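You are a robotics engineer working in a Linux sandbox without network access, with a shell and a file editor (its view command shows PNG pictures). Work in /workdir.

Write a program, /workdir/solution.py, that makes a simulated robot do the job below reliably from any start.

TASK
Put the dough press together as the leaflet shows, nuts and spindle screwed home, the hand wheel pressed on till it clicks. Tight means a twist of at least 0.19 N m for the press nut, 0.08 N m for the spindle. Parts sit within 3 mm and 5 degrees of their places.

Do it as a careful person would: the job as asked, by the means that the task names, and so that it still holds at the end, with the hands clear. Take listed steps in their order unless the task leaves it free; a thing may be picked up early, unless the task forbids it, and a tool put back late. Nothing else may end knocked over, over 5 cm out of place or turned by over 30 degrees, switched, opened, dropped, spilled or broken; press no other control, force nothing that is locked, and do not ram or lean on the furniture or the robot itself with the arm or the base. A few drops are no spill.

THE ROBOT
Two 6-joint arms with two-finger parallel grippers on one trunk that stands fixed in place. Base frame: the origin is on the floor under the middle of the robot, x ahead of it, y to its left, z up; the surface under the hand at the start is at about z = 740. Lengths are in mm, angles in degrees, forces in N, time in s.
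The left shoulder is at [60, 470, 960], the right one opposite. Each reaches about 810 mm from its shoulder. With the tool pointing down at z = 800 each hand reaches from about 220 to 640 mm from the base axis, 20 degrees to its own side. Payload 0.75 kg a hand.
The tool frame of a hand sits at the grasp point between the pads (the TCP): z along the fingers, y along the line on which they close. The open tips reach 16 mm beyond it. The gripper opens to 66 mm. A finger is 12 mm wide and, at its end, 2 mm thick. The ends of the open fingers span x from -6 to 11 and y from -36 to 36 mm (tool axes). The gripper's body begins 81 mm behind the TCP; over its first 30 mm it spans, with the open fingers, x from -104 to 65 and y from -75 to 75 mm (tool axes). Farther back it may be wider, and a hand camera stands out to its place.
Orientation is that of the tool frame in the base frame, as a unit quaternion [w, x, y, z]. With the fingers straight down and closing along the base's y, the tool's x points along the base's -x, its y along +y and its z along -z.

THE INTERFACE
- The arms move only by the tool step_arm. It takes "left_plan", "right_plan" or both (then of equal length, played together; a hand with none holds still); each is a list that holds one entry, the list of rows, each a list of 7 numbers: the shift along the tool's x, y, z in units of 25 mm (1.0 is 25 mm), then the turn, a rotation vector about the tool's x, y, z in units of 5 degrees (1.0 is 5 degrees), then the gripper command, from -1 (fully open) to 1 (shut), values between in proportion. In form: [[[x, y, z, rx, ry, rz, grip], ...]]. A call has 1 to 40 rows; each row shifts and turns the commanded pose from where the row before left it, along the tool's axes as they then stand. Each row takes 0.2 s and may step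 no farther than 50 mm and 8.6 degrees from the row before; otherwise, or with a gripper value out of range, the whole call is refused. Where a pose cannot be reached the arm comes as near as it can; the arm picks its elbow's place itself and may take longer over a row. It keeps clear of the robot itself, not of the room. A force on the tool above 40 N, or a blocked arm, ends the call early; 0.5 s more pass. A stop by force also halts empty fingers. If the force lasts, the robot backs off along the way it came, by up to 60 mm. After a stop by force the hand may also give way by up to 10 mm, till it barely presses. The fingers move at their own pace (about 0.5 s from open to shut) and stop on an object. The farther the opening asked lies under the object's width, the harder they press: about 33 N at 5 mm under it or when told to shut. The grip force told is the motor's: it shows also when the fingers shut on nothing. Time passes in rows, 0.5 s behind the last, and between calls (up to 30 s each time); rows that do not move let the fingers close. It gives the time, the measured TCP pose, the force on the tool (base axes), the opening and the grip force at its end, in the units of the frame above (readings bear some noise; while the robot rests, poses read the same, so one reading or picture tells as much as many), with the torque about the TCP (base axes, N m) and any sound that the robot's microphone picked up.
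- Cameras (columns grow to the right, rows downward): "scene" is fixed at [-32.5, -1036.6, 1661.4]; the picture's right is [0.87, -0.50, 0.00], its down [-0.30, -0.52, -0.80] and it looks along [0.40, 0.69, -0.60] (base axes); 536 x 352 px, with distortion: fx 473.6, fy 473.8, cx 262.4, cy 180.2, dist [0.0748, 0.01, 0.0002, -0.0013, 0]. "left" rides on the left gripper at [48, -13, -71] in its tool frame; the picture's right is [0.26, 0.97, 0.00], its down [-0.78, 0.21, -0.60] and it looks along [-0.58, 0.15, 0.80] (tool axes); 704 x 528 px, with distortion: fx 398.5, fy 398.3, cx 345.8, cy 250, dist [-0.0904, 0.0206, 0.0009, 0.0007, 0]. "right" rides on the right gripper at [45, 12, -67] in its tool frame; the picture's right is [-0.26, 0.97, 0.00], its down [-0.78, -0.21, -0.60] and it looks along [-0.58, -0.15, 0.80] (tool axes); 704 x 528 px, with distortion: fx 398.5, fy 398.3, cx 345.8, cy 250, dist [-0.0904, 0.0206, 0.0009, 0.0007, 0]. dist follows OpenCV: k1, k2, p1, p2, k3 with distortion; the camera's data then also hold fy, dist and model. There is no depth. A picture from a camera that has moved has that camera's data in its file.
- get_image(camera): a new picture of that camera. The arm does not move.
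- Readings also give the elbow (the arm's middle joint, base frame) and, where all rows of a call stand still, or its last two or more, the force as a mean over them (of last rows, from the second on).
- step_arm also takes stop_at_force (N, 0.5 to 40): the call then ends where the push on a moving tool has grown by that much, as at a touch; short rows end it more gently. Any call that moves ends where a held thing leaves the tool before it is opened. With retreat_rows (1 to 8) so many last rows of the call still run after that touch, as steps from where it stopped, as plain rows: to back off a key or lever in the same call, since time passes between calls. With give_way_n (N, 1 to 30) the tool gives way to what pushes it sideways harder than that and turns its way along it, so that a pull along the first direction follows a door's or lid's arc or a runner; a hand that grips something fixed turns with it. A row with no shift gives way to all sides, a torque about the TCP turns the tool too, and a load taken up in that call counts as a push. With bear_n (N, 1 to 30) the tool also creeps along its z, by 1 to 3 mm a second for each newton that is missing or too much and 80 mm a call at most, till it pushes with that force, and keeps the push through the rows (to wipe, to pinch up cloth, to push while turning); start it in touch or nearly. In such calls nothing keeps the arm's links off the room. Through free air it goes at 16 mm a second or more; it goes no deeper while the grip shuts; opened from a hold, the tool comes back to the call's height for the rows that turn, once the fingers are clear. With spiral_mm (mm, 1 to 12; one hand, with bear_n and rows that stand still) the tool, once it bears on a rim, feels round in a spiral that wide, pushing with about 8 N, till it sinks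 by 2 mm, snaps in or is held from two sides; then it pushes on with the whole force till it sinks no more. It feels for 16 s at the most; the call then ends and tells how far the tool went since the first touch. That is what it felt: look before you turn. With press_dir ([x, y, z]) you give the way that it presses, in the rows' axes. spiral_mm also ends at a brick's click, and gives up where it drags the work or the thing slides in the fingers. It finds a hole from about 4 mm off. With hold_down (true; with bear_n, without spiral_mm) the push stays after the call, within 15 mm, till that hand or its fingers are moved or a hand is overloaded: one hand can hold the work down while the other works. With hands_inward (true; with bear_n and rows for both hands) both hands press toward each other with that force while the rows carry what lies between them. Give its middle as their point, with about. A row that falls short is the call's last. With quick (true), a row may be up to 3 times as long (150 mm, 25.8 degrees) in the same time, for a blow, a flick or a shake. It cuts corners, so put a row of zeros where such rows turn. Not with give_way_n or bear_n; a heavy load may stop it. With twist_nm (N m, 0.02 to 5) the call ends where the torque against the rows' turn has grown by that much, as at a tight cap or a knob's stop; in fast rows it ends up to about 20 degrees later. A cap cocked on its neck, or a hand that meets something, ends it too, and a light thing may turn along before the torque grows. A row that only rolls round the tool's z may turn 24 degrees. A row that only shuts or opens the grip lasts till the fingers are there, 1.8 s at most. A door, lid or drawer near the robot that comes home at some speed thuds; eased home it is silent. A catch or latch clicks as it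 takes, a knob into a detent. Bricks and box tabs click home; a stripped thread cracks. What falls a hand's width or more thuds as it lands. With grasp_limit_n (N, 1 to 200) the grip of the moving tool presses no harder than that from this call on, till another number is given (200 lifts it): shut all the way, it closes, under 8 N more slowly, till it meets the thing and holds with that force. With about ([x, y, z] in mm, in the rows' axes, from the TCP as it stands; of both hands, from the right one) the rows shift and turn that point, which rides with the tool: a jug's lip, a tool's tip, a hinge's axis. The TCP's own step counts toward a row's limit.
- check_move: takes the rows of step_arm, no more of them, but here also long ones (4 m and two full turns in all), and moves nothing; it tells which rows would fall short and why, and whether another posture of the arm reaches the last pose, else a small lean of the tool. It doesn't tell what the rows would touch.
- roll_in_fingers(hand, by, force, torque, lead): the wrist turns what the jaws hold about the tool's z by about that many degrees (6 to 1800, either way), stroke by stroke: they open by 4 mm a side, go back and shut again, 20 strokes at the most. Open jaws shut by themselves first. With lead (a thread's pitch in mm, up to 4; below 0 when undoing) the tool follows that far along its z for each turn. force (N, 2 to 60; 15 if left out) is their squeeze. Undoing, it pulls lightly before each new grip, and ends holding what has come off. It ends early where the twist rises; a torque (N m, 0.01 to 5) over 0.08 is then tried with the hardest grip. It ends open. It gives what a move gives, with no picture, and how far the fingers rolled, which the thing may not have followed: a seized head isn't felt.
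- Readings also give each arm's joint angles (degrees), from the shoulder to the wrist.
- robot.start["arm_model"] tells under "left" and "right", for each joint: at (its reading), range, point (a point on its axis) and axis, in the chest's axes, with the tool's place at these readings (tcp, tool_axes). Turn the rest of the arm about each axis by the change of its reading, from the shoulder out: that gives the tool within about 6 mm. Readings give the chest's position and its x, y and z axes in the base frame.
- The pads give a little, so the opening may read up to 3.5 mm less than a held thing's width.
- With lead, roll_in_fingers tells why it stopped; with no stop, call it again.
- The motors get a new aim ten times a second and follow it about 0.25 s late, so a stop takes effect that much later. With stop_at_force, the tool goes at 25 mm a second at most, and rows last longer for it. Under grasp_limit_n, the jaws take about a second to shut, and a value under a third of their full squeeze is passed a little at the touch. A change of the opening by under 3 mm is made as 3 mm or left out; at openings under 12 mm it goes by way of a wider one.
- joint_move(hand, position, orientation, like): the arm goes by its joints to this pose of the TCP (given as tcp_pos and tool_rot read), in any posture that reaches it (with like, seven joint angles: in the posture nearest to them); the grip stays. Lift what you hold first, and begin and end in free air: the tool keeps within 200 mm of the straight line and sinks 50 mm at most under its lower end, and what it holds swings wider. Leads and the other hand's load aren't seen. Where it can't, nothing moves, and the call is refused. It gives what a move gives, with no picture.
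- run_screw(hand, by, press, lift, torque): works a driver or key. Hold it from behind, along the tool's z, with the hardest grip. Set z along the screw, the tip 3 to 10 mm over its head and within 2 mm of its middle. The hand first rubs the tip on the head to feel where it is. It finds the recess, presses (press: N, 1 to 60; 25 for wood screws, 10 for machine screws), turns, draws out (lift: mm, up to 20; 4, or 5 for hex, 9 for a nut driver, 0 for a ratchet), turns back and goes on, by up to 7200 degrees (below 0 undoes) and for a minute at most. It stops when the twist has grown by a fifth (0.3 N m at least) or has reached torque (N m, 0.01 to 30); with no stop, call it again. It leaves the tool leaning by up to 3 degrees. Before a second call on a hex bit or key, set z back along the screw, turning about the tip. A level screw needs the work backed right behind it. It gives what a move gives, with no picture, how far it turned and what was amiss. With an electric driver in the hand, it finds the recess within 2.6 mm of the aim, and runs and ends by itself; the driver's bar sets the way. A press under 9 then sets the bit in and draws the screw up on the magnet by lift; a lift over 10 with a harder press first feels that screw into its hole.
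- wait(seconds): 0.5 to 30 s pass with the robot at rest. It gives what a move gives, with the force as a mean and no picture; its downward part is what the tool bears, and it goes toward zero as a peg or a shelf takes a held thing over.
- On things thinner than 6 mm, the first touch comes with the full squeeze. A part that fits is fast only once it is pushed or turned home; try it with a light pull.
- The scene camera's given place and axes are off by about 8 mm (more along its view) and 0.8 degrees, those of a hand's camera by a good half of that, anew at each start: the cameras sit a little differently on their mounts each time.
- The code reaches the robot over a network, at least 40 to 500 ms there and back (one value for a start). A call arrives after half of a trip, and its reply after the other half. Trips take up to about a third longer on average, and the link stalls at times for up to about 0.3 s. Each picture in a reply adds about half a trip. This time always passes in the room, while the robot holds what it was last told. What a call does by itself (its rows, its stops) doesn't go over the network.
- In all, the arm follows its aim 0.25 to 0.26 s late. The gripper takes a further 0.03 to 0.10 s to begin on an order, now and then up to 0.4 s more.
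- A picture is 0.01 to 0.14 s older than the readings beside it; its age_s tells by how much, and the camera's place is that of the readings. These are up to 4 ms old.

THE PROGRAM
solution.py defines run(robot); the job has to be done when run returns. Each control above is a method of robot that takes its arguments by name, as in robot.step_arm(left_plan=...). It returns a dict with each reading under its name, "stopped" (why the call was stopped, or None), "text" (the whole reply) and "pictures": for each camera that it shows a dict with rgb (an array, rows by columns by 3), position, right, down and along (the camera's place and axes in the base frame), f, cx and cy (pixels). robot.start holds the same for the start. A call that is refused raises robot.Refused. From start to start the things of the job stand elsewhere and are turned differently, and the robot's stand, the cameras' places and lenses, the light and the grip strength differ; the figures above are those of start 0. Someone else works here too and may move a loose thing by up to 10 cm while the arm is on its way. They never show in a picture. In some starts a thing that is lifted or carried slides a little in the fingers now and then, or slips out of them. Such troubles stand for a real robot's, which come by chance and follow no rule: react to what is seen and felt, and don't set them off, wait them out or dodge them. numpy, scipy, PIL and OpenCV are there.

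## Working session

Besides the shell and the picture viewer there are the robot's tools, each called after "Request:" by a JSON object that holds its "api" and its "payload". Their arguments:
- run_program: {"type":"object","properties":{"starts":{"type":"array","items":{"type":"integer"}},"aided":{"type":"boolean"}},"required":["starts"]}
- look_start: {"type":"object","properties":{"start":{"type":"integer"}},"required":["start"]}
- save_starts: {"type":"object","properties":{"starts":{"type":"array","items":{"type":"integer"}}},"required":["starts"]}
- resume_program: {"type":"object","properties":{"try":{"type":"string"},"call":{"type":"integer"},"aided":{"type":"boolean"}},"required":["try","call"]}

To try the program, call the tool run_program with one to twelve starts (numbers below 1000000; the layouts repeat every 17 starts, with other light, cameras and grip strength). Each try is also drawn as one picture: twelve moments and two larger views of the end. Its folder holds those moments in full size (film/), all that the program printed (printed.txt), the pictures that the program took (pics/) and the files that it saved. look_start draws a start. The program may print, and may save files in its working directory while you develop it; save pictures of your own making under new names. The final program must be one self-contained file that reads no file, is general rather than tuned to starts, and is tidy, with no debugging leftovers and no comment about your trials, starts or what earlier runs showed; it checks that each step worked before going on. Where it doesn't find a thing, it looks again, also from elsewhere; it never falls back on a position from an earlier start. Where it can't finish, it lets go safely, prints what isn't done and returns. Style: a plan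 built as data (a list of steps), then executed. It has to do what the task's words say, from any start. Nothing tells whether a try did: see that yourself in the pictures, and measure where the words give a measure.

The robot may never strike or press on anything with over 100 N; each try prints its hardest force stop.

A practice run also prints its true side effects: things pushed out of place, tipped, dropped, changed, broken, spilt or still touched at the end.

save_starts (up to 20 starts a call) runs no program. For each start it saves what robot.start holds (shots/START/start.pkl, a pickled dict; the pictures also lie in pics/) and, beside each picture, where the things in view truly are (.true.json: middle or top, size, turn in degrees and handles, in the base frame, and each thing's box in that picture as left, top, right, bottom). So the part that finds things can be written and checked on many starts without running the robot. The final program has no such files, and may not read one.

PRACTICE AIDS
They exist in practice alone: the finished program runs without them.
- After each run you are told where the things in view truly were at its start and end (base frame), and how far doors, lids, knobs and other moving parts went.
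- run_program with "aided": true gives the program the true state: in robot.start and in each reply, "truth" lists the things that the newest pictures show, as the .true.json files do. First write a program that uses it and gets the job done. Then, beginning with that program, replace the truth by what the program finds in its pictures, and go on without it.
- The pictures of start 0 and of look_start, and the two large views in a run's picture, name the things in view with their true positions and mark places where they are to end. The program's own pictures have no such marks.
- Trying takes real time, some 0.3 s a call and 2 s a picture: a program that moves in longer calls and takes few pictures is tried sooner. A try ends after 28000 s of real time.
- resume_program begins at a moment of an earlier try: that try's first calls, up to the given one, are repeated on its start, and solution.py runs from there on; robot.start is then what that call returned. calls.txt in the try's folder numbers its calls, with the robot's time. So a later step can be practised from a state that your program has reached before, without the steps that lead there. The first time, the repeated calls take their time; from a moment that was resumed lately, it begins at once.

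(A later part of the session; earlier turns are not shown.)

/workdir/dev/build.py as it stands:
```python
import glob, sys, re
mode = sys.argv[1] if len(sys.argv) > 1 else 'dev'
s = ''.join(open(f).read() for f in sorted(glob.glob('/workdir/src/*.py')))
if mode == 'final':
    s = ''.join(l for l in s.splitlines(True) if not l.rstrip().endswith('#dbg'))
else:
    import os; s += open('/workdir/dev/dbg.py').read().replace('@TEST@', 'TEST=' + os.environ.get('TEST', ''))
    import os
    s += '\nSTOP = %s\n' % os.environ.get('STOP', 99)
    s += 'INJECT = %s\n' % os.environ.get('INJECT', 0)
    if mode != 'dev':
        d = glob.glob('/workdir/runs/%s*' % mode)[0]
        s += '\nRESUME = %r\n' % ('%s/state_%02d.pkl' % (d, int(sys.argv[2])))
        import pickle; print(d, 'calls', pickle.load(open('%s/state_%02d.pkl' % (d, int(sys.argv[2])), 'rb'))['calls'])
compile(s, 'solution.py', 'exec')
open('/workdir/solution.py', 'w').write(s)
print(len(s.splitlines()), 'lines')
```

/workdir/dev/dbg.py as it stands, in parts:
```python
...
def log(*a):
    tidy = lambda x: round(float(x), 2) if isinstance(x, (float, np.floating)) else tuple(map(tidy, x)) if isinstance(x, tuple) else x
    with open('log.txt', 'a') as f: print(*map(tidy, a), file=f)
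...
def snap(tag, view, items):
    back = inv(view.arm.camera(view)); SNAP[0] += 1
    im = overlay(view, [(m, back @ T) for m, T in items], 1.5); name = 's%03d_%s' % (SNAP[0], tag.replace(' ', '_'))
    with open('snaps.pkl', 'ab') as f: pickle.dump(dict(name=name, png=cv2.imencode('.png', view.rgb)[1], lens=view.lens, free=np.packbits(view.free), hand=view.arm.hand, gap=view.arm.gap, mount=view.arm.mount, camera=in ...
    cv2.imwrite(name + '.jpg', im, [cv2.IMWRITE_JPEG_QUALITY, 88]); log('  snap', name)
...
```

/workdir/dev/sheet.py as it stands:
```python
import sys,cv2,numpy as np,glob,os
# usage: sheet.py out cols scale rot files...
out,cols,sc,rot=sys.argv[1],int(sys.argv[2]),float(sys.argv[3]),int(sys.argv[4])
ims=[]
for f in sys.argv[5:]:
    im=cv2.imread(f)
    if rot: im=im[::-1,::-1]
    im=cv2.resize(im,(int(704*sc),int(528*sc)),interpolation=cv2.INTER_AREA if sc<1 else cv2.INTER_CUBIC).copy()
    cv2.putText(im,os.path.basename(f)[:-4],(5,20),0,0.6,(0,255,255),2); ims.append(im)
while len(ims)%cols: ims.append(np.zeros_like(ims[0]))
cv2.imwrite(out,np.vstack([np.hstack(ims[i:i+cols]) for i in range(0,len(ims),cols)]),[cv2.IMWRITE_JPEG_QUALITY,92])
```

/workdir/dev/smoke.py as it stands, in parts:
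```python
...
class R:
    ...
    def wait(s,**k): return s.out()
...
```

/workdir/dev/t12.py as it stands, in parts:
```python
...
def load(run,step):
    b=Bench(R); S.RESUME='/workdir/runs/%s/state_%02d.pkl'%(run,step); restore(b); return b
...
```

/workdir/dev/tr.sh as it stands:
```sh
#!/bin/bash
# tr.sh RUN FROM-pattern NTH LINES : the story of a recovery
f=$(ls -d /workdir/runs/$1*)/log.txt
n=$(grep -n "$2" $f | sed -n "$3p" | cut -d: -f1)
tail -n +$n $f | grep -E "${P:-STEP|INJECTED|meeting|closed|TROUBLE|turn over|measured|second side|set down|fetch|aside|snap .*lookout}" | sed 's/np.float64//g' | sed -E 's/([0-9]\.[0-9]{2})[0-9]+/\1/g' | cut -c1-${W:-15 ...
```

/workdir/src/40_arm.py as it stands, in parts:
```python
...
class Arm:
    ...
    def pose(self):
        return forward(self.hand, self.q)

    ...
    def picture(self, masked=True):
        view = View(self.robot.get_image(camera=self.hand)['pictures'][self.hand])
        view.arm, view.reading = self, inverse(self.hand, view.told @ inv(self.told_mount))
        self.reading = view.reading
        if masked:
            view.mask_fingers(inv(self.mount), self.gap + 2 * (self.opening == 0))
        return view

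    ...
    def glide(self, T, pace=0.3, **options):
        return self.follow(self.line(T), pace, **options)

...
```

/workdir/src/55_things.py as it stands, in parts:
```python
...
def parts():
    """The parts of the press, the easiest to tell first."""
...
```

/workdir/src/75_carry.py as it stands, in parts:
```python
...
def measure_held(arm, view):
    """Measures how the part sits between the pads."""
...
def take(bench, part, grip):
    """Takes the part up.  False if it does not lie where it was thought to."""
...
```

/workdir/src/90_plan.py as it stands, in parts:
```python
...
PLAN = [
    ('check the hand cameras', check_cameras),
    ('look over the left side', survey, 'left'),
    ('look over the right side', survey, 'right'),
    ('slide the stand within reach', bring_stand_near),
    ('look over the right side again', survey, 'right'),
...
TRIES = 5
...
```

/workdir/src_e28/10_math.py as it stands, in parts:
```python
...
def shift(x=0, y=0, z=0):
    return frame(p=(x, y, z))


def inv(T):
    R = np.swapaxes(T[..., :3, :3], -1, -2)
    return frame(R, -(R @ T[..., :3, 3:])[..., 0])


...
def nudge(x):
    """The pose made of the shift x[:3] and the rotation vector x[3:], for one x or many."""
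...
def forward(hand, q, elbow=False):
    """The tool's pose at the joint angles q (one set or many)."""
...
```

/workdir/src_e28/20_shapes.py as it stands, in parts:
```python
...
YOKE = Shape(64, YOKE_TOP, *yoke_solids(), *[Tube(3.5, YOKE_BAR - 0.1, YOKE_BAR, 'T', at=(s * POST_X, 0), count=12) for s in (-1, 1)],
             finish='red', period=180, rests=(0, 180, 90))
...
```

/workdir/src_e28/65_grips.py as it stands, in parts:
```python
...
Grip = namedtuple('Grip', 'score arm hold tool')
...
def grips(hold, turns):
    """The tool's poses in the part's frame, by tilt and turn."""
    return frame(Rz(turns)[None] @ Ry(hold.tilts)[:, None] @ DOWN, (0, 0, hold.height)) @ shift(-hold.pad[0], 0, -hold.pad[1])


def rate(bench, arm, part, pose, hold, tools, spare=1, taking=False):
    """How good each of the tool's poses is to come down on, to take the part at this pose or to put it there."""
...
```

View /tmp/a.png

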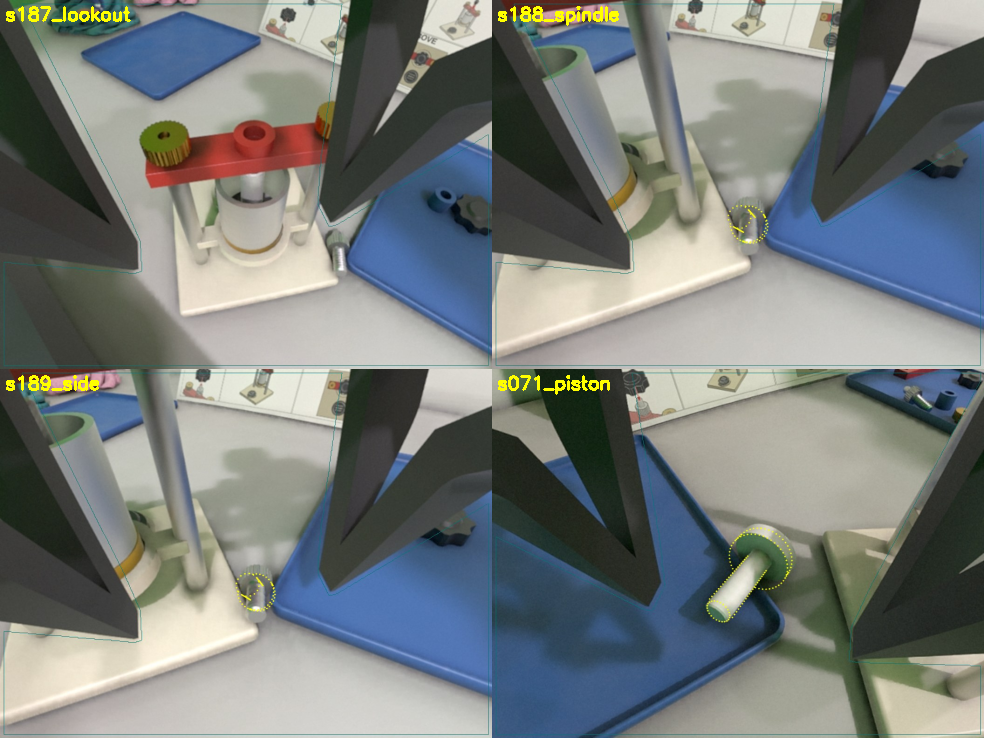

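Request:
{"api": "run_program", "payload": {"starts": [64,65,66,67,68,69,70,71,72,73], "aided": true}}

```text
start 64: the program ran to its end; ended at 2589 s after 909 calls; force stops 3, the hardest at 40 N; side effects: none; picture: runs/026_start64/film.png
truly, at the start (base frame, mm): press stand middle [411.0, -28.0, 823.0], turned -68.0 degrees; ribbon die middle [450.0, 304.0, 752.0], turned 111.0 degrees; noodle die middle [488.0, 188.0, 752.0], turned -1.0 degrees; press barrel middle [595.0, 271.0, 773.0], turned -29.0 degrees; piston middle [396.0, 203.0, 776.0], turned 41.0 degrees; yoke middle [605.0, -167.0, 755.0], turned -92.0 degrees; press nut middle [412.0, -229.0, 751.0], turned -53.0 degrees; press nut middle [271.0, -241.0, 747.0], turned -91.0 degrees; spindle middle [524.0, -380.0, 754.0], turned 145.0 degrees; hand wheel middle [505.0, -303.0, 752.0], turned 113.0 degrees; yoke tray middle [516.0, -280.0, 752.0], turned -92.0 degrees; barrel tray middle [509.0, 231.0, 747.0], turned -89.0 degrees
truly, at the end (base frame, mm): press stand middle [302.0, 34.0, 823.0], turned 171.0 degrees; ribbon die middle [309.0, 75.0, 762.0], turned -9.0 degrees; press barrel middle [298.0, 5.0, 835.0], turned -13.0 degrees; piston middle [298.0, 5.0, 843.0], turned 14.0 degrees; yoke middle [301.0, -54.0, 807.0], turned -41.0 degrees; press nut middle [300.0, -324.0, 756.0], turned -147.0 degrees; press nut middle [222.0, -297.0, 747.0], turned -90.0 degrees; spindle middle [288.0, -306.0, 760.0], turned 90.0 degrees; hand wheel middle [335.0, -338.0, 758.0], turned -177.0 degrees; teal t-shirt middle [466.0, 545.0, 775.0], its own corners (two of the hem, then the upper outer ends) [[532.0, 541.0, 741.0], [474.0, 540.0, 741.0], [431.0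, 640.0, 741.0], [521.0, 467.0, 746.0]], the middle of its top edge [379.0, 546.0, 748.0], 19% lying open; yoke tray middle [334.0, -192.0, 784.0], turned -41.0 degrees; blue tea towel middle [490.0, -626.0, 761.0], its own corners [[480.0, -572.0, 741.0], [561.0, -721.0, 741.0], [509.0, -716.0, 757.0], [394.0, -517.0, 741.0]], 23% lying open; barrel tray middle [518.0, 234.0, 747.0], turned -87.0 degrees; orange dish cloth middle [235.0, -721.0, 752.0], its own corners [[193.0, -702.0, 741.0], [156.0, -744.0, 740.0], [329.0, -819.0, 741.0], [309.0, -644.0, 741.0]], 46% lying open
Trying to lay the ribbon die in its ring: the ribbon die is not at its place
Trying to put the yoke on the studs: the yoke slipped out of the fingers
Trying to put the yoke on the studs: the yoke slipped out of the fingers
Trying to put the yoke on the studs: the yoke slipped out of the fingers
Trying to put the yoke on the studs: the yoke slipped out of the fingers
Trying to put the piston in the barrel: the piston is nowhere to be seen
Trying to put the piston in the barrel: the right arm is held up
Trying to put the piston in the barrel: the right arm is held up
Trying to put the piston in the barrel: the right arm is held up
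Trying to put the piston in the barrel: the right arm is held up
Not done: put the piston in the barrel; put the yoke on the studs; screw the first nut home; screw the second nut home; screw the spindle home; press the hand wheel on

start 65: the program ran to its end; ended at 1069 s after 559 calls; force stops 0; side effects: none; picture: runs/026_start65/film.png
truly, at the start (base frame, mm): press stand middle [438.0, 4.0, 823.0], turned 109.0 degrees; ribbon die middle [531.0, 311.0, 752.0], turned 63.0 degrees; noodle die middle [406.0, 183.0, 752.0], turned -43.0 degrees; press barrel middle [495.0, 174.0, 773.0], turned 153.0 degrees; piston middle [389.0, 279.0, 776.0], turned -76.0 degrees; yoke middle [587.0, -276.0, 754.0], turned 95.0 degrees; press nut middle [310.0, -201.0, 747.0], turned -153.0 degrees; press nut middle [434.0, -134.0, 747.0], turned 112.0 degrees; spindle middle [416.0, -371.0, 754.0], turned 93.0 degrees; hand wheel middle [499.0, -370.0, 752.0], turned 7.0 degrees; yoke tray middle [510.0, -290.0, 752.0], turned -90.0 degrees; barrel tray middle [499.0, 272.0, 747.0], turned -77.0 degrees
truly, at the end (base frame, mm): press stand middle [338.0, 9.0, 823.0], turned 157.0 degrees; ribbon die middle [354.0, 48.0, 762.0], turned -23.0 degrees; noodle die middle [326.0, -18.0, 803.0], turned -35.0 degrees; press barrel middle [326.0, -18.0, 835.0], turned 132.0 degrees; piston middle [326.0, -18.0, 843.0], turned -113.0 degrees; yoke middle [326.0, -18.0, 892.0], turned 157.0 degrees; press nut middle [372.0, -38.0, 901.0], turned 136.0 degrees; press nut middle [280.0, 1.0, 901.0], turned 77.0 degrees; spindle middle [326.0, -18.0, 903.0], turned -137.0 degrees; hand wheel middle [326.0, -18.0, 926.0], turned 15.0 degrees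; teal t-shirt middle [466.0, 545.0, 775.0], its own corners (two of the hem, then the upper outer ends) [[532.0, 541.0, 741.0], [474.0, 540.0, 741.0], [432.0, 639.0, 741.0], [521.0, 467.0, 746.0]], the middle of its top edge [379.0, 546.0, 748.0], 19% lying open; barrel tray middle [498.0, 272.0, 747.0], turned -77.0 degrees; blue tea towel middle [490.0, -627.0, 761.0], its own corners [[480.0, -572.0, 741.0], [561.0, -721.0, 741.0], [509.0, -717.0, 757.0], [394.0, -517.0, 741.0]], 23% lying open; yoke tray middle [510.0, -290.0, 752.0], turned -90.0 degrees; orange dish cloth middle [235.0, -721.0, 752.0], its own corners [[193.0, -702.0, 741.0], [155.0, -744.0, 740.0], [328.0, -819.0, 741.0], [309.0, -644.0, 741.0]], 46% lying open
The press is put together.

start 66: the program ran to its end; ended at 1052 s after 608 calls; force stops 0; side effects: none; picture: runs/026_start66/film.png
truly, at the start (base frame, mm): press stand middle [472.0, 122.0, 823.0], turned 32.0 degrees; ribbon die middle [489.0, 410.0, 752.0], turned 138.0 degrees; noodle die middle [539.0, 324.0, 752.0], turned -22.0 degrees; press barrel middle [585.0, 490.0, 773.0], turned -108.0 degrees; piston middle [453.0, 316.0, 776.0], turned 137.0 degrees; yoke middle [633.0, -210.0, 754.0], turned -91.0 degrees; press nut middle [440.0, -111.0, 751.0], turned -47.0 degrees; press nut middle [459.0, -30.0, 747.0], turned 110.0 degrees; spindle middle [646.0, -102.0, 754.0], turned -171.0 degrees; hand wheel middle [566.0, -282.0, 752.0], turned 174.0 degrees; yoke tray middle [563.0, -209.0, 752.0], turned -91.0 degrees; barrel tray middle [552.0, 396.0, 747.0], turned -85.0 degrees
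truly, at the end (base frame, mm): press stand middle [291.0, -19.0, 823.0], turned 84.0 degrees; ribbon die middle [334.0, -24.0, 762.0], turned 87.0 degrees; noodle die middle [261.0, -16.0, 803.0], turned -77.0 degrees; press barrel middle [261.0, -16.0, 835.0], turned -164.0 degrees; piston middle [261.0, -15.0, 843.0], turned 85.0 degrees; yoke middle [261.0, -16.0, 892.0], turned -95.0 degrees; press nut middle [267.0, 34.0, 901.0], turned -139.0 degrees; press nut middle [256.0, -65.0, 901.0], turned 115.0 degrees; hand wheel middle [261.0, -16.0, 926.0], turned -158.0 degrees; orange dish cloth middle [285.0, -621.0, 752.0], its own corners [[243.0, -602.0, 741.0], [205.0, -644.0, 740.0], [378.0, -719.0, 741.0], [359.0, -544.0, 741.0]], 46% lying open; blue tea towel middle [540.0, -527.0, 761.0], its own corners [[530.0, -472.0, 741.0], [611.0, -621.0, 741.0], [559.0, -617.0, 757.0], [444.0, -417.0, 741.0]], 23% lying open; barrel tray middle [552.0, 396.0, 747.0], turned -85.0 degrees; teal t-shirt middle [516.0, 645.0, 775.0], its own corners (two of the hem, then the upper outer ends) [[582.0, 641.0, 741.0], [524.0, 640.0, 741.0], [482.0, 739.0, 741.0], [571.0, 567.0, 746.0]], the middle of its top edge [429.0, 646.0, 748.0], 19% lying open; yoke tray middle [563.0, -207.0, 752.0], turned -91.0 degrees
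Trying to lay the noodle die in the cradle: the noodle die slipped out of the fingers
Trying to set the barrel on the die: the barrel slipped out of the fingers
The press is put together.

start 67: the program ran to its end; ended at 1221 s after 603 calls; force stops 0; side effects: none; picture: runs/026_start67/film.png
truly, at the start (base frame, mm): press stand middle [566.0, -25.0, 823.0], turned -91.0 degrees; ribbon die middle [485.0, 324.0, 752.0], turned -150.0 degrees; noodle die middle [480.0, 214.0, 752.0], turned -84.0 degrees; press barrel middle [622.0, 314.0, 773.0], turned -118.0 degrees; piston middle [622.0, 222.0, 776.0], turned -14.0 degrees; yoke middle [636.0, -361.0, 754.0], turned -122.0 degrees; press nut middle [396.0, -228.0, 747.0], turned -75.0 degrees; press nut middle [459.0, -133.0, 747.0], turned 15.0 degrees; spindle middle [586.0, -206.0, 754.0], turned 1.0 degrees; hand wheel middle [458.0, -392.0, 752.0], turned -136.0 degrees; yoke tray middle [551.0, -314.0, 752.0], turned -91.0 degrees; barrel tray middle [544.0, 281.0, 747.0], turned -84.0 degrees
truly, at the end (base frame, mm): press stand middle [314.0, -58.0, 823.0], turned 48.0 degrees; ribbon die middle [346.0, -87.0, 762.0], turned -132.0 degrees; noodle die middle [291.0, -38.0, 803.0], turned -155.0 degrees; press barrel middle [291.0, -38.0, 835.0], turned 155.0 degrees; piston middle [291.0, -37.0, 843.0], turned -43.0 degrees; yoke middle [291.0, -38.0, 892.0], turned -132.0 degrees; press nut middle [325.0, 0.0, 901.0], turned -20.0 degrees; press nut middle [258.0, -75.0, 901.0], turned 12.0 degrees; hand wheel middle [291.0, -38.0, 926.0], turned -120.0 degrees; teal t-shirt middle [516.0, 545.0, 775.0], its own corners (two of the hem, then the upper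 outer ends) [[582.0, 541.0, 741.0], [524.0, 540.0, 741.0], [482.0, 639.0, 741.0], [571.0, 467.0, 746.0]], the middle of its top edge [429.0, 546.0, 748.0], 19% lying open; yoke tray middle [551.0, -314.0, 752.0], turned -91.0 degrees; barrel tray middle [544.0, 281.0, 747.0], turned -84.0 degrees; blue tea towel middle [540.0, -627.0, 761.0], its own corners [[530.0, -572.0, 741.0], [611.0, -721.0, 741.0], [559.0, -717.0, 757.0], [444.0, -517.0, 741.0]], 23% lying open; orange dish cloth middle [285.0, -721.0, 752.0], its own corners [[243.0, -702.0, 741.0], [205.0, -744.0, 740.0], [378.0, -819.0, 741.0], [359.0, -644.0, 741.0]], 46% lying open
The press is put together.

start 68: the program ran to its end; ended at 1394 s after 668 calls; force stops 0; side effects: none; picture: runs/026_start68/film.png
truly, at the start (base frame, mm): press stand middle [506.0, -119.0, 823.0], turned -80.0 degrees; ribbon die middle [588.0, 91.0, 752.0], turned 26.0 degrees; noodle die middle [490.0, 117.0, 752.0], turned 48.0 degrees; press barrel middle [580.0, 191.0, 773.0], turned -80.0 degrees; piston middle [527.0, 284.0, 776.0], turned 67.0 degrees; yoke middle [628.0, -446.0, 754.0], turned 92.0 degrees; press nut middle [439.0, -369.0, 751.0], turned 23.0 degrees; press nut middle [450.0, -246.0, 747.0], turned -75.0 degrees; spindle middle [541.0, -306.0, 754.0], turned 165.0 degrees; barrel tray middle [521.0, 186.0, 747.0], turned -92.0 degrees; yoke tray middle [520.0, -402.0, 752.0], turned -88.0 degrees; teal t-shirt middle [466.0, 445.0, 775.0], its own corners (two of the hem, then the upper outer ends) [[532.0, 441.0, 741.0], [474.0, 440.0, 741.0], [432.0, 539.0, 741.0], [521.0, 367.0, 746.0]], the middle of its top edge [379.0, 446.0, 748.0], 19% lying open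; press leaflet middle [780.0, -110.0, 873.0], turned -90.0 degrees
truly, at the end (base frame, mm): press stand middle [323.0, -32.0, 823.0], turned -29.0 degrees; ribbon die middle [303.0, -68.0, 762.0], turned -29.0 degrees; noodle die middle [338.0, -6.0, 803.0], turned 99.0 degrees; press barrel middle [338.0, -6.0, 835.0], turned -113.0 degrees; piston middle [338.0, -6.0, 843.0], turned 21.0 degrees; yoke middle [338.0, -6.0, 892.0], turned 150.0 degrees; press nut middle [294.0, 18.0, 901.0], turned 102.0 degrees; press nut middle [381.0, -31.0, 901.0], turned -79.0 degrees; spindle middle [338.0, -6.0, 903.0], turned -105.0 degrees; hand wheel middle [338.0, -6.0, 926.0], turned -29.0 degrees; teal t-shirt middle [466.0, 445.0, 775.0], its own corners (two of the hem, then the upper outer ends) [[532.0, 441.0, 741.0], [474.0, 440.0, 741.0], [432.0, 539.0, 741.0], [521.0, 367.0, 746.0]], the middle of its top edge [379.0, 446.0, 748.0], 19% lying open; yoke tray middle [521.0, -401.0, 752.0], turned -88.0 degrees; barrel tray middle [521.0, 186.0, 747.0], turned -92.0 degrees; blue tea towel middle [490.0, -727.0, 761.0], its own corners [[480.0, -672.0, 741.0], [561.0, -821.0, 741.0], [509.0, -817.0, 757.0], [394.0, -617.0, 741.0]], 23% lying open; pink t-shirt middle [685.0, 454.0, 774.0], its own corners (two of the hem, then the upper outer ends) [[705.0, 500.0, 741.0], [701.0, 434.0, 741.0], [711.0, 365.0, 741.0], [649.0, 525.0, 741.0]], the middle of its top edge [693.0, 416.0, 796.0], 18% lying open
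Trying to lay the ribbon die in its ring: the ribbon die is not at its place
Trying to screw the second nut home: the second nut slipped out of the fingers
The press is put together.

start 69: the program ran to its end; ended at 1367 s after 641 calls; force stops 0; side effects: none; picture: runs/026_start69/film.png
truly, at the start (base frame, mm): press stand middle [557.0, -123.0, 823.0], turned -170.0 degrees; ribbon die middle [484.0, 176.0, 752.0], turned -179.0 degrees; noodle die middle [455.0, 79.0, 752.0], turned 140.0 degrees; press barrel middle [576.0, 197.0, 773.0], turned -31.0 degrees; piston middle [480.0, 242.0, 776.0], turned 71.0 degrees; yoke middle [629.0, -451.0, 754.0], turned 165.0 degrees; press nut middle [488.0, -371.0, 751.0], turned 66.0 degrees; press nut middle [482.0, -244.0, 747.0], turned 178.0 degrees; spindle middle [572.0, -387.0, 754.0], turned -128.0 degrees; hand wheel middle [489.0, -462.0, 752.0], turned -163.0 degrees; barrel tray middle [555.0, 157.0, 747.0], turned -90.0 degrees; yoke tray middle [560.0, -385.0, 752.0], turned -91.0 degrees
truly, at the end (base frame, mm): press stand middle [306.0, -2.0, 823.0], turned 109.0 degrees; ribbon die middle [345.0, 12.0, 762.0], turned -71.0 degrees; noodle die middle [278.0, -13.0, 803.0], turned 127.0 degrees; press barrel middle [278.0, -13.0, 835.0], turned -59.0 degrees; piston middle [278.0, -13.0, 843.0], turned 42.0 degrees; yoke middle [278.0, -11.0, 892.0], turned -71.0 degrees; press nut middle [294.0, -59.0, 901.0], turned 118.0 degrees; press nut middle [262.0, 35.0, 901.0], turned -70.0 degrees; spindle middle [278.0, -11.0, 903.0], turned -84.0 degrees; hand wheel middle [278.0, -11.0, 926.0], turned -104.0 degrees; teal t-shirt middle [516.0, 445.0, 775.0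], its own corners (two of the hem, then the upper outer ends) [[582.0, 441.0, 741.0], [524.0, 440.0, 741.0], [482.0, 539.0, 741.0], [571.0, 367.0, 746.0]], the middle of its top edge [429.0, 446.0, 748.0], 19% lying open; yoke tray middle [560.0, -385.0, 752.0], turned -91.0 degrees
The press is put together.

start 70: the program ran to its end; ended at 1198 s after 564 calls; force stops 0; side effects: none; picture: runs/026_start70/film.png
truly, at the start (base frame, mm): press stand middle [490.0, -41.0, 823.0], turned -115.0 degrees; ribbon die middle [441.0, 245.0, 752.0], turned 154.0 degrees; noodle die middle [447.0, 161.0, 752.0], turned -69.0 degrees; press barrel middle [537.0, 316.0, 773.0], turned 99.0 degrees; piston middle [448.0, 321.0, 776.0], turned -99.0 degrees; yoke middle [644.0, -286.0, 754.0], turned -101.0 degrees; press nut middle [431.0, -275.0, 751.0], turned -120.0 degrees; press nut middle [441.0, -352.0, 751.0], turned 1.0 degrees; spindle middle [479.0, -405.0, 754.0], turned 114.0 degrees; hand wheel middle [541.0, -371.0, 752.0], turned -150.0 degrees; yoke tray middle [539.0, -319.0, 752.0], turned -87.0 degrees
truly, at the end (base frame, mm): press stand middle [338.0, -8.0, 823.0], turned 126.0 degrees; ribbon die middle [371.0, 16.0, 762.0], turned -54.0 degrees; noodle die middle [313.0, -25.0, 803.0], turned -63.0 degrees; press barrel middle [313.0, -25.0, 835.0], turned 45.0 degrees; piston middle [313.0, -25.0, 843.0], turned -152.0 degrees; yoke middle [314.0, -25.0, 892.0], turned -54.0 degrees; press nut middle [284.0, 15.0, 901.0], turned -102.0 degrees; press nut middle [343.0, -66.0, 901.0], turned 2.0 degrees; spindle middle [314.0, -25.0, 903.0], turned -144.0 degrees; hand wheel middle [314.0, -25.0, 926.0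], turned -117.0 degrees; teal t-shirt middle [516.0, 495.0, 775.0], its own corners (two of the hem, then the upper outer ends) [[582.0, 491.0, 741.0], [524.0, 490.0, 741.0], [481.0, 590.0, 741.0], [571.0, 417.0, 746.0]], the middle of its top edge [429.0, 496.0, 748.0], 19% lying open; yoke tray middle [539.0, -319.0, 752.0], turned -87.0 degrees; barrel tray middle [546.0, 219.0, 747.0], turned -92.0 degrees; blue tea towel middle [540.0, -676.0, 761.0], its own corners [[530.0, -622.0, 741.0], [611.0, -771.0, 741.0], [559.0, -766.0, 757.0], [444.0, -567.0, 741.0]], 23% lying open; orange dish cloth middle [285.0, -771.0, 752.0], its own corners [[243.0, -752.0, 741.0], [206.0, -794.0, 740.0], [379.0, -869.0, 741.0], [359.0, -694.0, 741.0]], 46% lying open
The press is put together.

start 71: the program ran to its end; ended at 1142 s after 603 calls; force stops 0; side effects: none; picture: runs/026_start71/film.png
truly, at the start (base frame, mm): press stand middle [591.0, -8.0, 823.0], turned -129.0 degrees; ribbon die middle [463.0, 281.0, 752.0], turned -132.0 degrees; noodle die middle [473.0, 200.0, 752.0], turned -178.0 degrees; press barrel middle [542.0, 173.0, 773.0], turned -1.0 degrees; piston middle [670.0, 205.0, 776.0], turned -177.0 degrees; yoke middle [629.0, -268.0, 754.0], turned -124.0 degrees; press nut middle [467.0, -291.0, 751.0], turned 180.0 degrees; press nut middle [303.0, -198.0, 747.0], turned -73.0 degrees; spindle middle [530.0, -247.0, 754.0], turned 126.0 degrees; hand wheel middle [503.0, -368.0, 752.0], turned -135.0 degrees; yoke tray middle [560.0, -290.0, 752.0], turned -90.0 degrees; barrel tray middle [560.0, 260.0, 747.0], turned -88.0 degrees
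truly, at the end (base frame, mm): press stand middle [337.0, 10.0, 823.0], turned 135.0 degrees; ribbon die middle [367.0, 39.0, 762.0], turned 135.0 degrees; noodle die middle [316.0, -11.0, 803.0], turned -161.0 degrees; press barrel middle [316.0, -12.0, 835.0], turned -31.0 degrees; piston middle [317.0, -13.0, 843.0], turned 153.0 degrees; yoke middle [316.0, -12.0, 892.0], turned -45.0 degrees; press nut middle [280.0, 24.0, 901.0], turned 179.0 degrees; press nut middle [350.0, -47.0, 901.0], turned -78.0 degrees; spindle middle [316.0, -12.0, 903.0], turned 165.0 degrees; hand wheel middle [316.0, -12.0, 926.0], turned -108.0 degrees; teal t-shirt middle [516.0, 545.0, 775.0], its own corners (two of the hem, then the upper outer ends) [[582.0, 541.0, 741.0], [524.0, 540.0, 741.0], [482.0, 639.0, 741.0], [571.0, 467.0, 746.0]], the middle of its top edge [429.0, 546.0, 748.0], 19% lying open; blue tea towel middle [540.0, -627.0, 761.0], its own corners [[530.0, -572.0, 741.0], [611.0, -721.0, 741.0], [559.0, -717.0, 757.0], [444.0, -517.0, 741.0]], 23% lying open; orange dish cloth middle [285.0, -721.0, 752.0], its own corners [[243.0, -702.0, 741.0], [205.0, -744.0, 740.0], [378.0, -819.0, 741.0], [359.0, -644.0, 741.0]], 46% lying open; yoke tray middle [560.0, -290.0, 752.0], turned -90.0 degrees; barrel tray middle [560.0, 260.0, 747.0], turned -88.0 degrees
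The press is put together.

start 72: the program ran to its end; ended at 1167 s after 639 calls; force stops 0; side effects: none; picture: runs/026_start72/film.png
truly, at the start (base frame, mm): press stand middle [511.0, -8.0, 823.0], turned -15.0 degrees; ribbon die middle [499.0, 382.0, 752.0], turned 41.0 degrees; noodle die middle [505.0, 223.0, 752.0], turned -23.0 degrees; press barrel middle [581.0, 363.0, 773.0], turned -107.0 degrees; piston middle [653.0, 230.0, 776.0], turned 73.0 degrees; yoke middle [668.0, -264.0, 754.0], turned -104.0 degrees; press nut middle [370.0, -221.0, 747.0], turned -29.0 degrees; press nut middle [480.0, -209.0, 751.0], turned 21.0 degrees; spindle middle [592.0, -266.0, 754.0], turned -35.0 degrees; hand wheel middle [493.0, -356.0, 752.0], turned 98.0 degrees; barrel tray middle [553.0, 287.0, 747.0], turned -90.0 degrees; yoke tray middle [570.0, -279.0, 752.0], turned -88.0 degrees
truly, at the end (base frame, mm): press stand middle [282.0, -31.0, 823.0], turned -99.0 degrees; ribbon die middle [240.0, -24.0, 762.0], turned -96.0 degrees; noodle die middle [311.0, -36.0, 803.0], turned -57.0 degrees; press barrel middle [311.0, -37.0, 835.0], turned -161.0 degrees; piston middle [311.0, -36.0, 843.0], turned 3.0 degrees; yoke middle [311.0, -35.0, 892.0], turned -99.0 degrees; press nut middle [319.0, 14.0, 901.0], turned -28.0 degrees; press nut middle [303.0, -85.0, 901.0], turned 14.0 degrees; spindle middle [311.0, -35.0, 903.0], turned -143.0 degrees; hand wheel middle [311.0, -35.0, 926.0], turned 153.0 degrees; teal t-shirt middle [516.0, 545.0, 775.0], its own corners (two of the hem, then the upper outer ends) [[582.0, 541.0, 741.0], [524.0, 540.0, 741.0], [482.0, 639.0, 741.0], [571.0, 467.0, 746.0]],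 the middle of its top edge [429.0, 546.0, 748.0], 19% lying open; barrel tray middle [553.0, 287.0, 747.0], turned -90.0 degrees; blue tea towel middle [540.0, -627.0, 761.0], its own corners [[530.0, -572.0, 741.0], [611.0, -721.0, 741.0], [559.0, -717.0, 757.0], [444.0, -517.0, 741.0]], 23% lying open; orange dish cloth middle [285.0, -721.0, 752.0], its own corners [[243.0, -702.0, 741.0], [205.0, -744.0, 740.0], [378.0, -819.0, 741.0], [359.0, -644.0, 741.0]], 46% lying open; yoke tray middle [571.0, -279.0, 752.0], turned -88.0 degrees
The press is put together.

start 73: the program ran to its end; ended at 1041 s after 571 calls; force stops 0; side effects: none; picture: runs/026_start73/film.png
truly, at the start (base frame, mm): press stand middle [521.0, -73.0, 823.0], turned 84.0 degrees; ribbon die middle [396.0, 276.0, 752.0], turned -12.0 degrees; noodle die middle [457.0, 144.0, 752.0], turned 31.0 degrees; press barrel middle [536.0, 306.0, 773.0], turned 70.0 degrees; piston middle [585.0, 207.0, 776.0], turned 109.0 degrees; yoke middle [602.0, -358.0, 754.0], turned 74.0 degrees; press nut middle [311.0, -209.0, 747.0], turned 116.0 degrees; press nut middle [417.0, -366.0, 751.0], turned 0.0 degrees; spindle middle [458.0, -237.0, 754.0], turned -149.0 degrees; hand wheel middle [513.0, -360.0, 752.0], turned 62.0 degrees; barrel tray middle [494.0, 222.0, 747.0], turned -86.0 degrees; yoke tray middle [510.0, -340.0, 752.0], turned -90.0 degrees
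truly, at the end (base frame, mm): press stand middle [323.0, -16.0, 823.0], turned 103.0 degrees; ribbon die middle [365.0, -6.0, 762.0], turned -76.0 degrees; noodle die middle [293.0, -22.0, 803.0], turned 30.0 degrees; press barrel middle [293.0, -22.0, 835.0], turned 23.0 degrees; piston middle [294.0, -23.0, 843.0], turned 77.0 degrees; yoke middle [294.0, -22.0, 892.0], turned 103.0 degrees; press nut middle [305.0, -72.0, 901.0], turned 114.0 degrees; press nut middle [282.0, 26.0, 901.0], turned 32.0 degrees; spindle middle [294.0, -22.0, 903.0], turned -107.0 degrees; hand wheel middle [294.0, -22.0, 926.0], turned 114.0 degrees; teal t-shirt middle [466.0, 495.0, 775.0], its own corners (two of the hem, then the upper outer ends) [[532.0, 491.0, 741.0], [474.0, 490.0, 741.0], [432.0, 589.0, 741.0], [521.0, 417.0, 746.0]], the middle of its top edge [379.0, 496.0, 748.0], 19% lying open; yoke tray middle [511.0, -344.0, 752.0], turned -89.0 degrees; barrel tray middle [494.0, 222.0, 747.0], turned -86.0 degrees; blue tea towel middle [490.0, -677.0, 761.0], its own corners [[480.0, -622.0, 741.0], [561.0, -771.0, 741.0], [509.0, -767.0, 757.0], [394.0, -567.0, 741.0]], 23% lying open; orange dish cloth middle [235.0, -771.0, 752.0], its own corners [[193.0, -752.0, 741.0], [155.0, -794.0, 740.0], [328.0, -869.0, 741.0], [309.0, -694.0, 741.0]], 46% lying open
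The press is put together.
```

```bash
cd /workdir; export P="STEP|meeting|closed|TROUBLE|turn over|measured|loose|held|set down|fetch|aside|snap|stopped|find yoke|find right"; W=190 dev/tr.sh 026_start64 "STEP 10" 1 50; grep -E "find (yoke|right tray)" runs/026_start64/log.txt | head -3 | sed 's/np.float64//g' | cut -c1-200
```

```text
=== STEP 10 put the yoke on the studs t 530.7 cpu 46.72 calls 290
 fetch yoke 12.05 ('right', 24, 20.0, array([ 33.,  57.,  55., -13.,  51.,  37.]))
  loose yoke 0 (0.87, 0.95, 1.82, 209.7) [-3.21  4.4   4.37 -0.19 -0.03 -0.18]
  find yoke [([598.0, -168.0, 747.0], 0, 0.87, 0.95, 1.81, 209.69), ([598.0, -168.0, 747.0], 0, 0.87, 0.95, 1.81, 209.69)]
  snap s049_yoke
  loose yoke 0 (0.85, 0.93, 1.78, 225.78) [-0.02  0.14  0.12 -0.11  0.01 -0.1 ]
  snap s050_yoke
  closed yoke 23.4 28.9 [ 0.88 -0.9   0.82  0.28  0.42  0.15]
  held yoke 0.82 205.89 [ 0.13 -1.02 -0.16 -2.6  -0.67  0.21]
  snap s051_held
    send 23 556.2 lag [-22.98  17.63 -18.37 -10.63   3.09  36.98] ['heard: thud', 'stopped in row 10 (right hand): the held thing left the tool; the commanded pose is now the measured one']
TROUBLE the yoke slipped out of the fingers
  snap s052_watch
  truth [('ribbon die', [-1.2, -40.5, 22.0]), ('noodle die', [-0.5, 30.8, 63.0]), ('press barrel', [-0.5, 30.8, 95.0]), ('piston', [-0.5, 30.8, 103.0])] believed held None stand [294.0, 31.0
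  snap s053_watch
  truth [('ribbon die', [-1.2, -40.5, 22.0]), ('noodle die', [-0.5, 30.8, 63.0]), ('press barrel', [-0.5, 30.8, 95.0]), ('piston', [-0.5, 30.8, 103.0])] believed held None stand [294.0, 31.0
  snap s054_watch
  truth [('ribbon die', [-1.2, -40.5, 22.0]), ('noodle die', [-0.5, 30.8, 63.0]), ('press barrel', [-0.5, 30.8, 95.0]), ('piston', [-0.5, 30.8, 103.0])] believed held None stand [294.0, 31.0
  snap s055_watch
  truth [('ribbon die', [-1.2, -40.5, 22.0]), ('noodle die', [-0.5, 30.8, 63.0]), ('press barrel', [-0.5, 30.8, 95.0]), ('piston', [-0.5, 30.8, 103.0])] believed held None stand [294.0, 31.0
  snap s056_watch
  truth [('ribbon die', [-1.2, -40.5, 22.0]), ('noodle die', [-0.5, 30.8, 63.0]), ('press barrel', [-0.5, 30.8, 95.0]), ('piston', [-0.5, 30.8, 103.0])] believed held None stand [294.0, 31.0
  snap s057_lookout
  find yoke [([575.0, -134.0, 745.0], 0, 0.84, 0.96, 1.79, 181.92), ([575.0, -134.0, 745.0], 0, 0.84, 0.96, 1.79, 181.97), ([575.0, -134.0, 745.0], 0, 0.83, 0.96, 1.78, 181.86)]
  loose yoke 0 (0.86, 0.96, 1.82, 216.02) [-0.44  0.58  2.41 -0.15  0.11 -0.2 ]
  find yoke [([574.0, -135.0, 747.0], 0, 0.86, 0.96, 1.81, 215.96), ([574.0, -135.0, 747.0], 1, 0.86, 0.93, 1.71, 216.11), ([574.0, -135.0, 759.0], 180, 0.79, 0.93, 1.68, 141.99)]
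  snap s058_yoke
  measured yoke [ 574.24 -134.74  757.04] 0 (0.86, 0.96, 1.82, 216.02) truly [([570.0, -139.0, 755.0], -81.0)]
  snap s059_side
 fetch yoke 14.82 ('right', 24, 15.0, array([33., 56., 55.,  2., 54., -8.]))
  loose yoke 0 (0.87, 0.96, 1.83, 216.41) [-0.41  0.67  0.27  0.11  0.14 -0.03]
  find yoke [([574.0, -135.0, 747.0], 0, 0.86, 0.96, 1.82, 216.39), ([574.0, -135.0, 747.0], 0, 0.86, 0.96, 1.81, 216.39), ([574.0, -135.0, 747.0], 0, 0.86, 0.95, 1.74, 216.4)]
  snap s060_yoke
  measured yoke [ 573.66 -135.23  757.31] 0 (0.87, 0.96, 1.83, 216.41) truly [([570.0, -139.0, 755.0], -81.0)]
  loose yoke 0 (0.84, 0.95, 1.79, 210.0) [-0.    0.03 -0.06 -0.11 -0.11 -0.02]
  snap s061_yoke
  measured yoke [ 573.62 -135.26  757.25] 0 (0.84, 0.95, 1.79, 210.0) truly [([570.0, -139.0, 755.0], -81.0)]
  closed yoke 22.2 29.1 [ 0.22 -0.59 -1.04 -0.13  0.26  0.42]
  held yoke 0.81 193.0 [ 0.54 -0.48 -0.41 -2.54 -2.36  1.25]
  snap s062_held
    send 21 606.7 lag [-13.44   8.52 -10.14  -2.76  -0.9   18.28] ['heard: thud', 'stopped in row 12 (right hand): the held thing left the tool; the commanded pose is now the measured one']
TROUBLE the yoke slipped out of the fingers
  snap s063_watch
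  truth [('ribbon die', [-1.2, -40.5, 22.0]), ('noodle die', [-0.5, 30.8, 63.0]), ('press barrel', [-0.5, 30.8, 95.0]), ('piston', [-0.5, 30.8, 103.0])] believed held None stand [294.0, 31.0
  snap s064_watch
  truth [('ribbon die', [-1.2, -40.5, 22.0]), ('noodle die', [-0.5, 30.8, 63.0]), ('press barrel', [-0.5, 30.8, 95.0]), ('piston', [-0.5, 30.8, 103.0])] believed held None stand [294.0, 31.0
  snap s065_watch
  truth [('ribbon die', [-1.2, -40.5, 22.0]), ('noodle die', [-0.5, 30.8, 63.0]), ('press barrel', [-0.5, 30.8, 95.0]), ('piston', [-0.5, 30.8, 103.0])] believed held None stand [294.0, 31.0
  snap s066_watch
  truth [('ribbon die', [-1.2, -40.5, 22.0]), ('noodle die', [-0.5, 30.8, 63.0]), ('press barrel', [-0.5, 30.8, 95.0]), ('piston', [-0.5, 30.8, 103.0])] believed held None stand [294.0, 31.0
  find yoke [([612.0, -160.0, 742.0], 0, 0.84, 0.96, 1.79, 115.61), ([610.0, -161.0, 745.0], 0, 0.83, 0.96, 1.79, 116.4), ([609.0, -161.0, 745.0], 0, 0.82, 0.96, 1.77, 129.84)]
  find yoke [([603.0, -165.0, 743.0], 0, 0.84, 0.96, 1.79, 116.05), ([600.0, -166.0, 745.0], 0, 0.83, 0.95, 1.77, 133.19), ([601.0, -165.0, 743.0], 0, 0.82, 0.96, 1.77, 130.87)]
  find yoke [([598.0, -168.0, 747.0], 0, 0.87, 0.95, 1.81, 209.69), ([598.0, -168.0, 747.0], 0, 0.87, 0.95, 1.81, 209.69)]
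```

```bash
cd /workdir; python dev/sheet.py /tmp/a.png 2 0.7 0 runs/026_start64/s049_yoke.jpg runs/026_start64/s051_held.jpg runs/026_start64/s058_yoke.jpg runs/026_start64/s062_held.jpg
```

```text
(no output)
```

View /tmp/a.png

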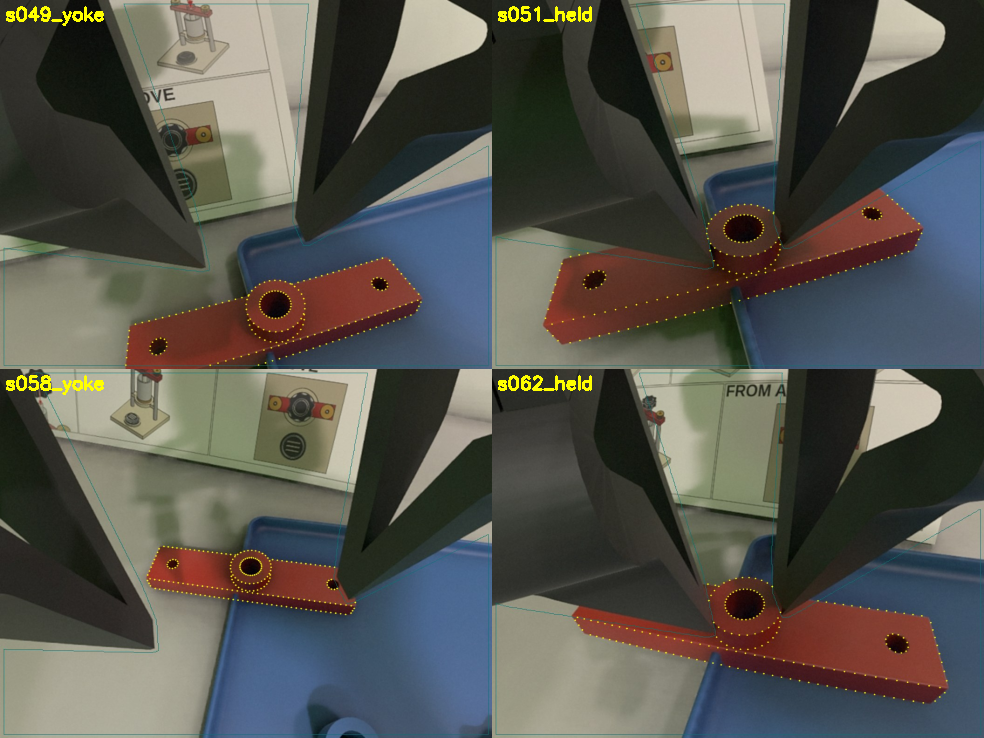

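```bash
cd /workdir; ls shots | tr '\n' ' '; python - <<'EOF'
import json,glob,numpy as np
for s in sorted(int(d.split('/')[-1]) for d in glob.glob('shots/*')):
    T={}
    for f in glob.glob('shots/%d/pics/*.true.json'%s):
        j=json.load(open(f)); j=j if isinstance(j,list) else j.get('things',j)
        for t in j:
            if 'centre' in t: T.setdefault(t['name'],[]).append(t)
    if 'yoke' in T and 'yoke tray' in T:
        y,t=T['yoke'][0],T['yoke tray'][0]; a=np.radians(t['yaw']); R=np.array([[np.cos(a),np.sin(a)],[-np.sin(a),np.cos(a)]])
        b=np.radians(y['yaw']); u=np.array([np.cos(b),np.sin(b)]); v=np.array([-u[1],u[0]])
        c=np.array([R@(np.array(y['centre'][:2])+i*63*u+k*13*v-t['centre'][:2]) for i in(-1,1) for k in(-1,1)])
        print(s,s%17,y['centre'],y['yaw'],'room to inner rim',(np.array([121,136])-abs(c).max(0)).round())
EOF
```

```text
0 1 10 11 12 13 14 15 16 2 3 4 5 6 7 8 9 0 0 [628.0, -446.0, 754.0] 92.0 room to inner rim [10. 17.]
1 1 [629.0, -451.0, 754.0] 165.0 room to inner rim [28.  2.]
2 2 [644.0, -286.0, 754.0] -101.0 room to inner rim [28.  2.]
3 3 [629.0, -268.0, 754.0] -124.0 room to inner rim [40. 21.]
5 5 [602.0, -358.0, 754.0] 74.0 room to inner rim [39. 14.]
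6 6 [580.0, -290.0, 754.0] -90.0 room to inner rim [58. 53.]
7 7 [572.0, -345.0, 754.0] -125.0 room to inner rim [ 7. 27.]
8 8 [685.0, -168.0, 754.0] 103.0 room to inner rim [25. -0.]
10 10 [586.0, -349.0, 754.0] -88.0 room to inner rim [58. 53.]
11 11 [567.0, -257.0, 754.0] -89.0 room to inner rim [57. 53.]
12 12 [632.0, -254.0, 754.0] -81.0 room to inner rim [13. 31.]
13 13 [605.0, -167.0, 755.0] -92.0 room to inner rim [-58.  38.]
14 14 [587.0, -276.0, 754.0] 95.0 room to inner rim [43. 41.]
15 15 [633.0, -210.0, 754.0] -91.0 room to inner rim [58. 53.]
16 16 [636.0, -361.0, 754.0] -122.0 room to inner rim [15.  7.]
```

```bash
cd /workdir
cat > dev/exp.py <<'EOF'
def tell(bench, arm, tag):
    v = arm.picture(); tr = {t['name']: t for t in TRUTH.get('now') or []}
    log('EXP', tag, 't', arm.reply['t'], 'tcp', arm.pose[:3, 3], 'F', arm.reply['right_contact_force'], 'T', arm.reply['right_wrist_torque'], 'gap', arm.gap, [(k, tr[k]['centre'], tr[k].get('yaw')) for k in ('yoke', 'yoke tray') if k in tr])
    if arm.held: measure_held(arm, v); snap(tag, v, [(YOKE, arm.pose @ arm.grip)])
def experiment(bench):
    which = int(''.join(c for c in os.getcwd().split('start')[-1].split('_')[0] if c.isdigit()) or 0)
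    part, arm = bench.parts['yoke'], bench.arms['right']
    log('EXP', os.getcwd(), which)
    hold = part.holds[0]._replace(height=9, pad=(3.5, 12)); trays = [t.pose for t in bench.trays]
    for _ in range(3):
        for t in bench.trays: t.pose = None
        sc = rate(bench, arm, part, part.pose, hold, grips(hold, hold.turns), 0, True)
        tool = shift(x=-14 * np.sign(part.pose[1, 0])) @ grips(hold, hold.turns)[np.unravel_index(sc.argmax(), sc.shape)]
        for t, p in zip(bench.trays, trays): t.pose = p
        if take(bench, part, Grip(0, arm, hold, tool)): break
    tell(bench, arm, 'lifted')
    mode = MODES[bench.robot.start['left_tcp_pos'][0] and len(glob.glob('/workdir/nothing')) or 0] if False else None
    for k in range(2):
        arm.take(bench.robot.wait(seconds=20)); tell(bench, arm, 'wait')
    arm.glide(shift(z=-15) @ arm.pose, 0.1, free=False); tell(bench, arm, 'lower')
    for axis, amp in ((3, 8), (3, 16), (5, 12), (4, 10)):
        base = forward('right', arm.aim) @ arm.grip
        for k in range(3):
            for s in (1, -1) * 3:
                arm.glide(base @ nudge(np.eye(6)[axis] * s * amp) @ inv(arm.grip), 0.6, free=False)
            arm.glide(base @ inv(arm.grip), 0.4, free=False)
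            tell(bench, arm, 'rock%d_%d' % (axis, amp))
PLAN[1:] = [PLAN[2], ('experiment', experiment)]; TRIES = 1
EOF
sed -i "s|    s += '\\\\nSTOP = %s|    s += open('/workdir/dev/exp.py').read() if os.environ.get('TEST') else ''\n&|" dev/build.py; grep -n "exp.py" dev/build.py; TEST=1 python dev/build.py; python dev/smoke.py | tail -1
```

```text
9:    s += open('/workdir/dev/exp.py').read() if os.environ.get('TEST') else ''
2278 lines
Not done: check the hand cameras; look over the right side; experiment
```

Request:
{"api": "run_program", "payload": {"starts": [64], "aided": true}}

```text
start 64: the program ran to its end; ended at 216 s after 94 calls; force stops 3, the hardest at 40 N; side effects: none; picture: runs/027_start64/film.png
truly, at the start (base frame, mm): press stand middle [411.0, -28.0, 823.0], turned -68.0 degrees; ribbon die middle [450.0, 304.0, 752.0], turned 111.0 degrees; noodle die middle [488.0, 188.0, 752.0], turned -1.0 degrees; press barrel middle [595.0, 271.0, 773.0], turned -29.0 degrees; piston middle [396.0, 203.0, 776.0], turned 41.0 degrees; yoke middle [605.0, -167.0, 755.0], turned -92.0 degrees; press nut middle [412.0, -229.0, 751.0], turned -53.0 degrees; press nut middle [271.0, -241.0, 747.0], turned -91.0 degrees; spindle middle [524.0, -380.0, 754.0], turned 145.0 degrees; hand wheel middle [505.0, -303.0, 752.0], turned 113.0 degrees; yoke tray middle [516.0, -280.0, 752.0], turned -92.0 degrees; barrel tray middle [509.0, 231.0, 747.0], turned -89.0 degrees
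truly, at the end (base frame, mm): press stand middle [411.0, -28.0, 823.0], turned -68.0 degrees; ribbon die middle [450.0, 304.0, 752.0], turned 111.0 degrees; noodle die middle [488.0, 188.0, 752.0], turned -1.0 degrees; press barrel middle [595.0, 271.0, 773.0], turned -29.0 degrees; piston middle [396.0, 203.0, 776.0], turned 41.0 degrees; yoke middle [598.0, -164.0, 755.0], turned -91.0 degrees; press nut middle [408.0, -230.0, 751.0], turned -52.0 degrees; press nut middle [271.0, -241.0, 747.0], turned -91.0 degrees; spindle middle [523.0, -374.0, 754.0], turned 81.0 degrees; hand wheel middle [502.0, -303.0, 752.0], turned 114.0 degrees; teal t-shirt middle [466.0, 545.0, 775.0], its own corners (two of the hem, then the upper outer ends) [[532.0, 541.0, 741.0], [474.0, 540.0, 741.0], [431.0, 640.0, 741.0], [521.0, 467.0, 746.0]], the middle of its top edge [379.0, 546.0, 748.0], 19% lying open; blue tea towel middle [490.0, -626.0, 761.0], its own corners [[480.0, -572.0, 741.0], [561.0, -721.0, 741.0], [509.0, -716.0, 757.0], [394.0, -517.0, 741.0]], 23% lying open; yoke tray middle [511.0, -280.0, 752.0], turned -91.0 degrees; barrel tray middle [509.0, 231.0, 747.0], turned -89.0 degrees; orange dish cloth middle [235.0, -721.0, 752.0], its own corners [[193.0, -702.0, 741.0], [156.0, -744.0, 740.0], [329.0, -819.0, 741.0], [309.0, -644.0, 741.0]], 46% lying open
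Trying to experiment: the yoke slipped out of the fingers
Not done: experiment
```

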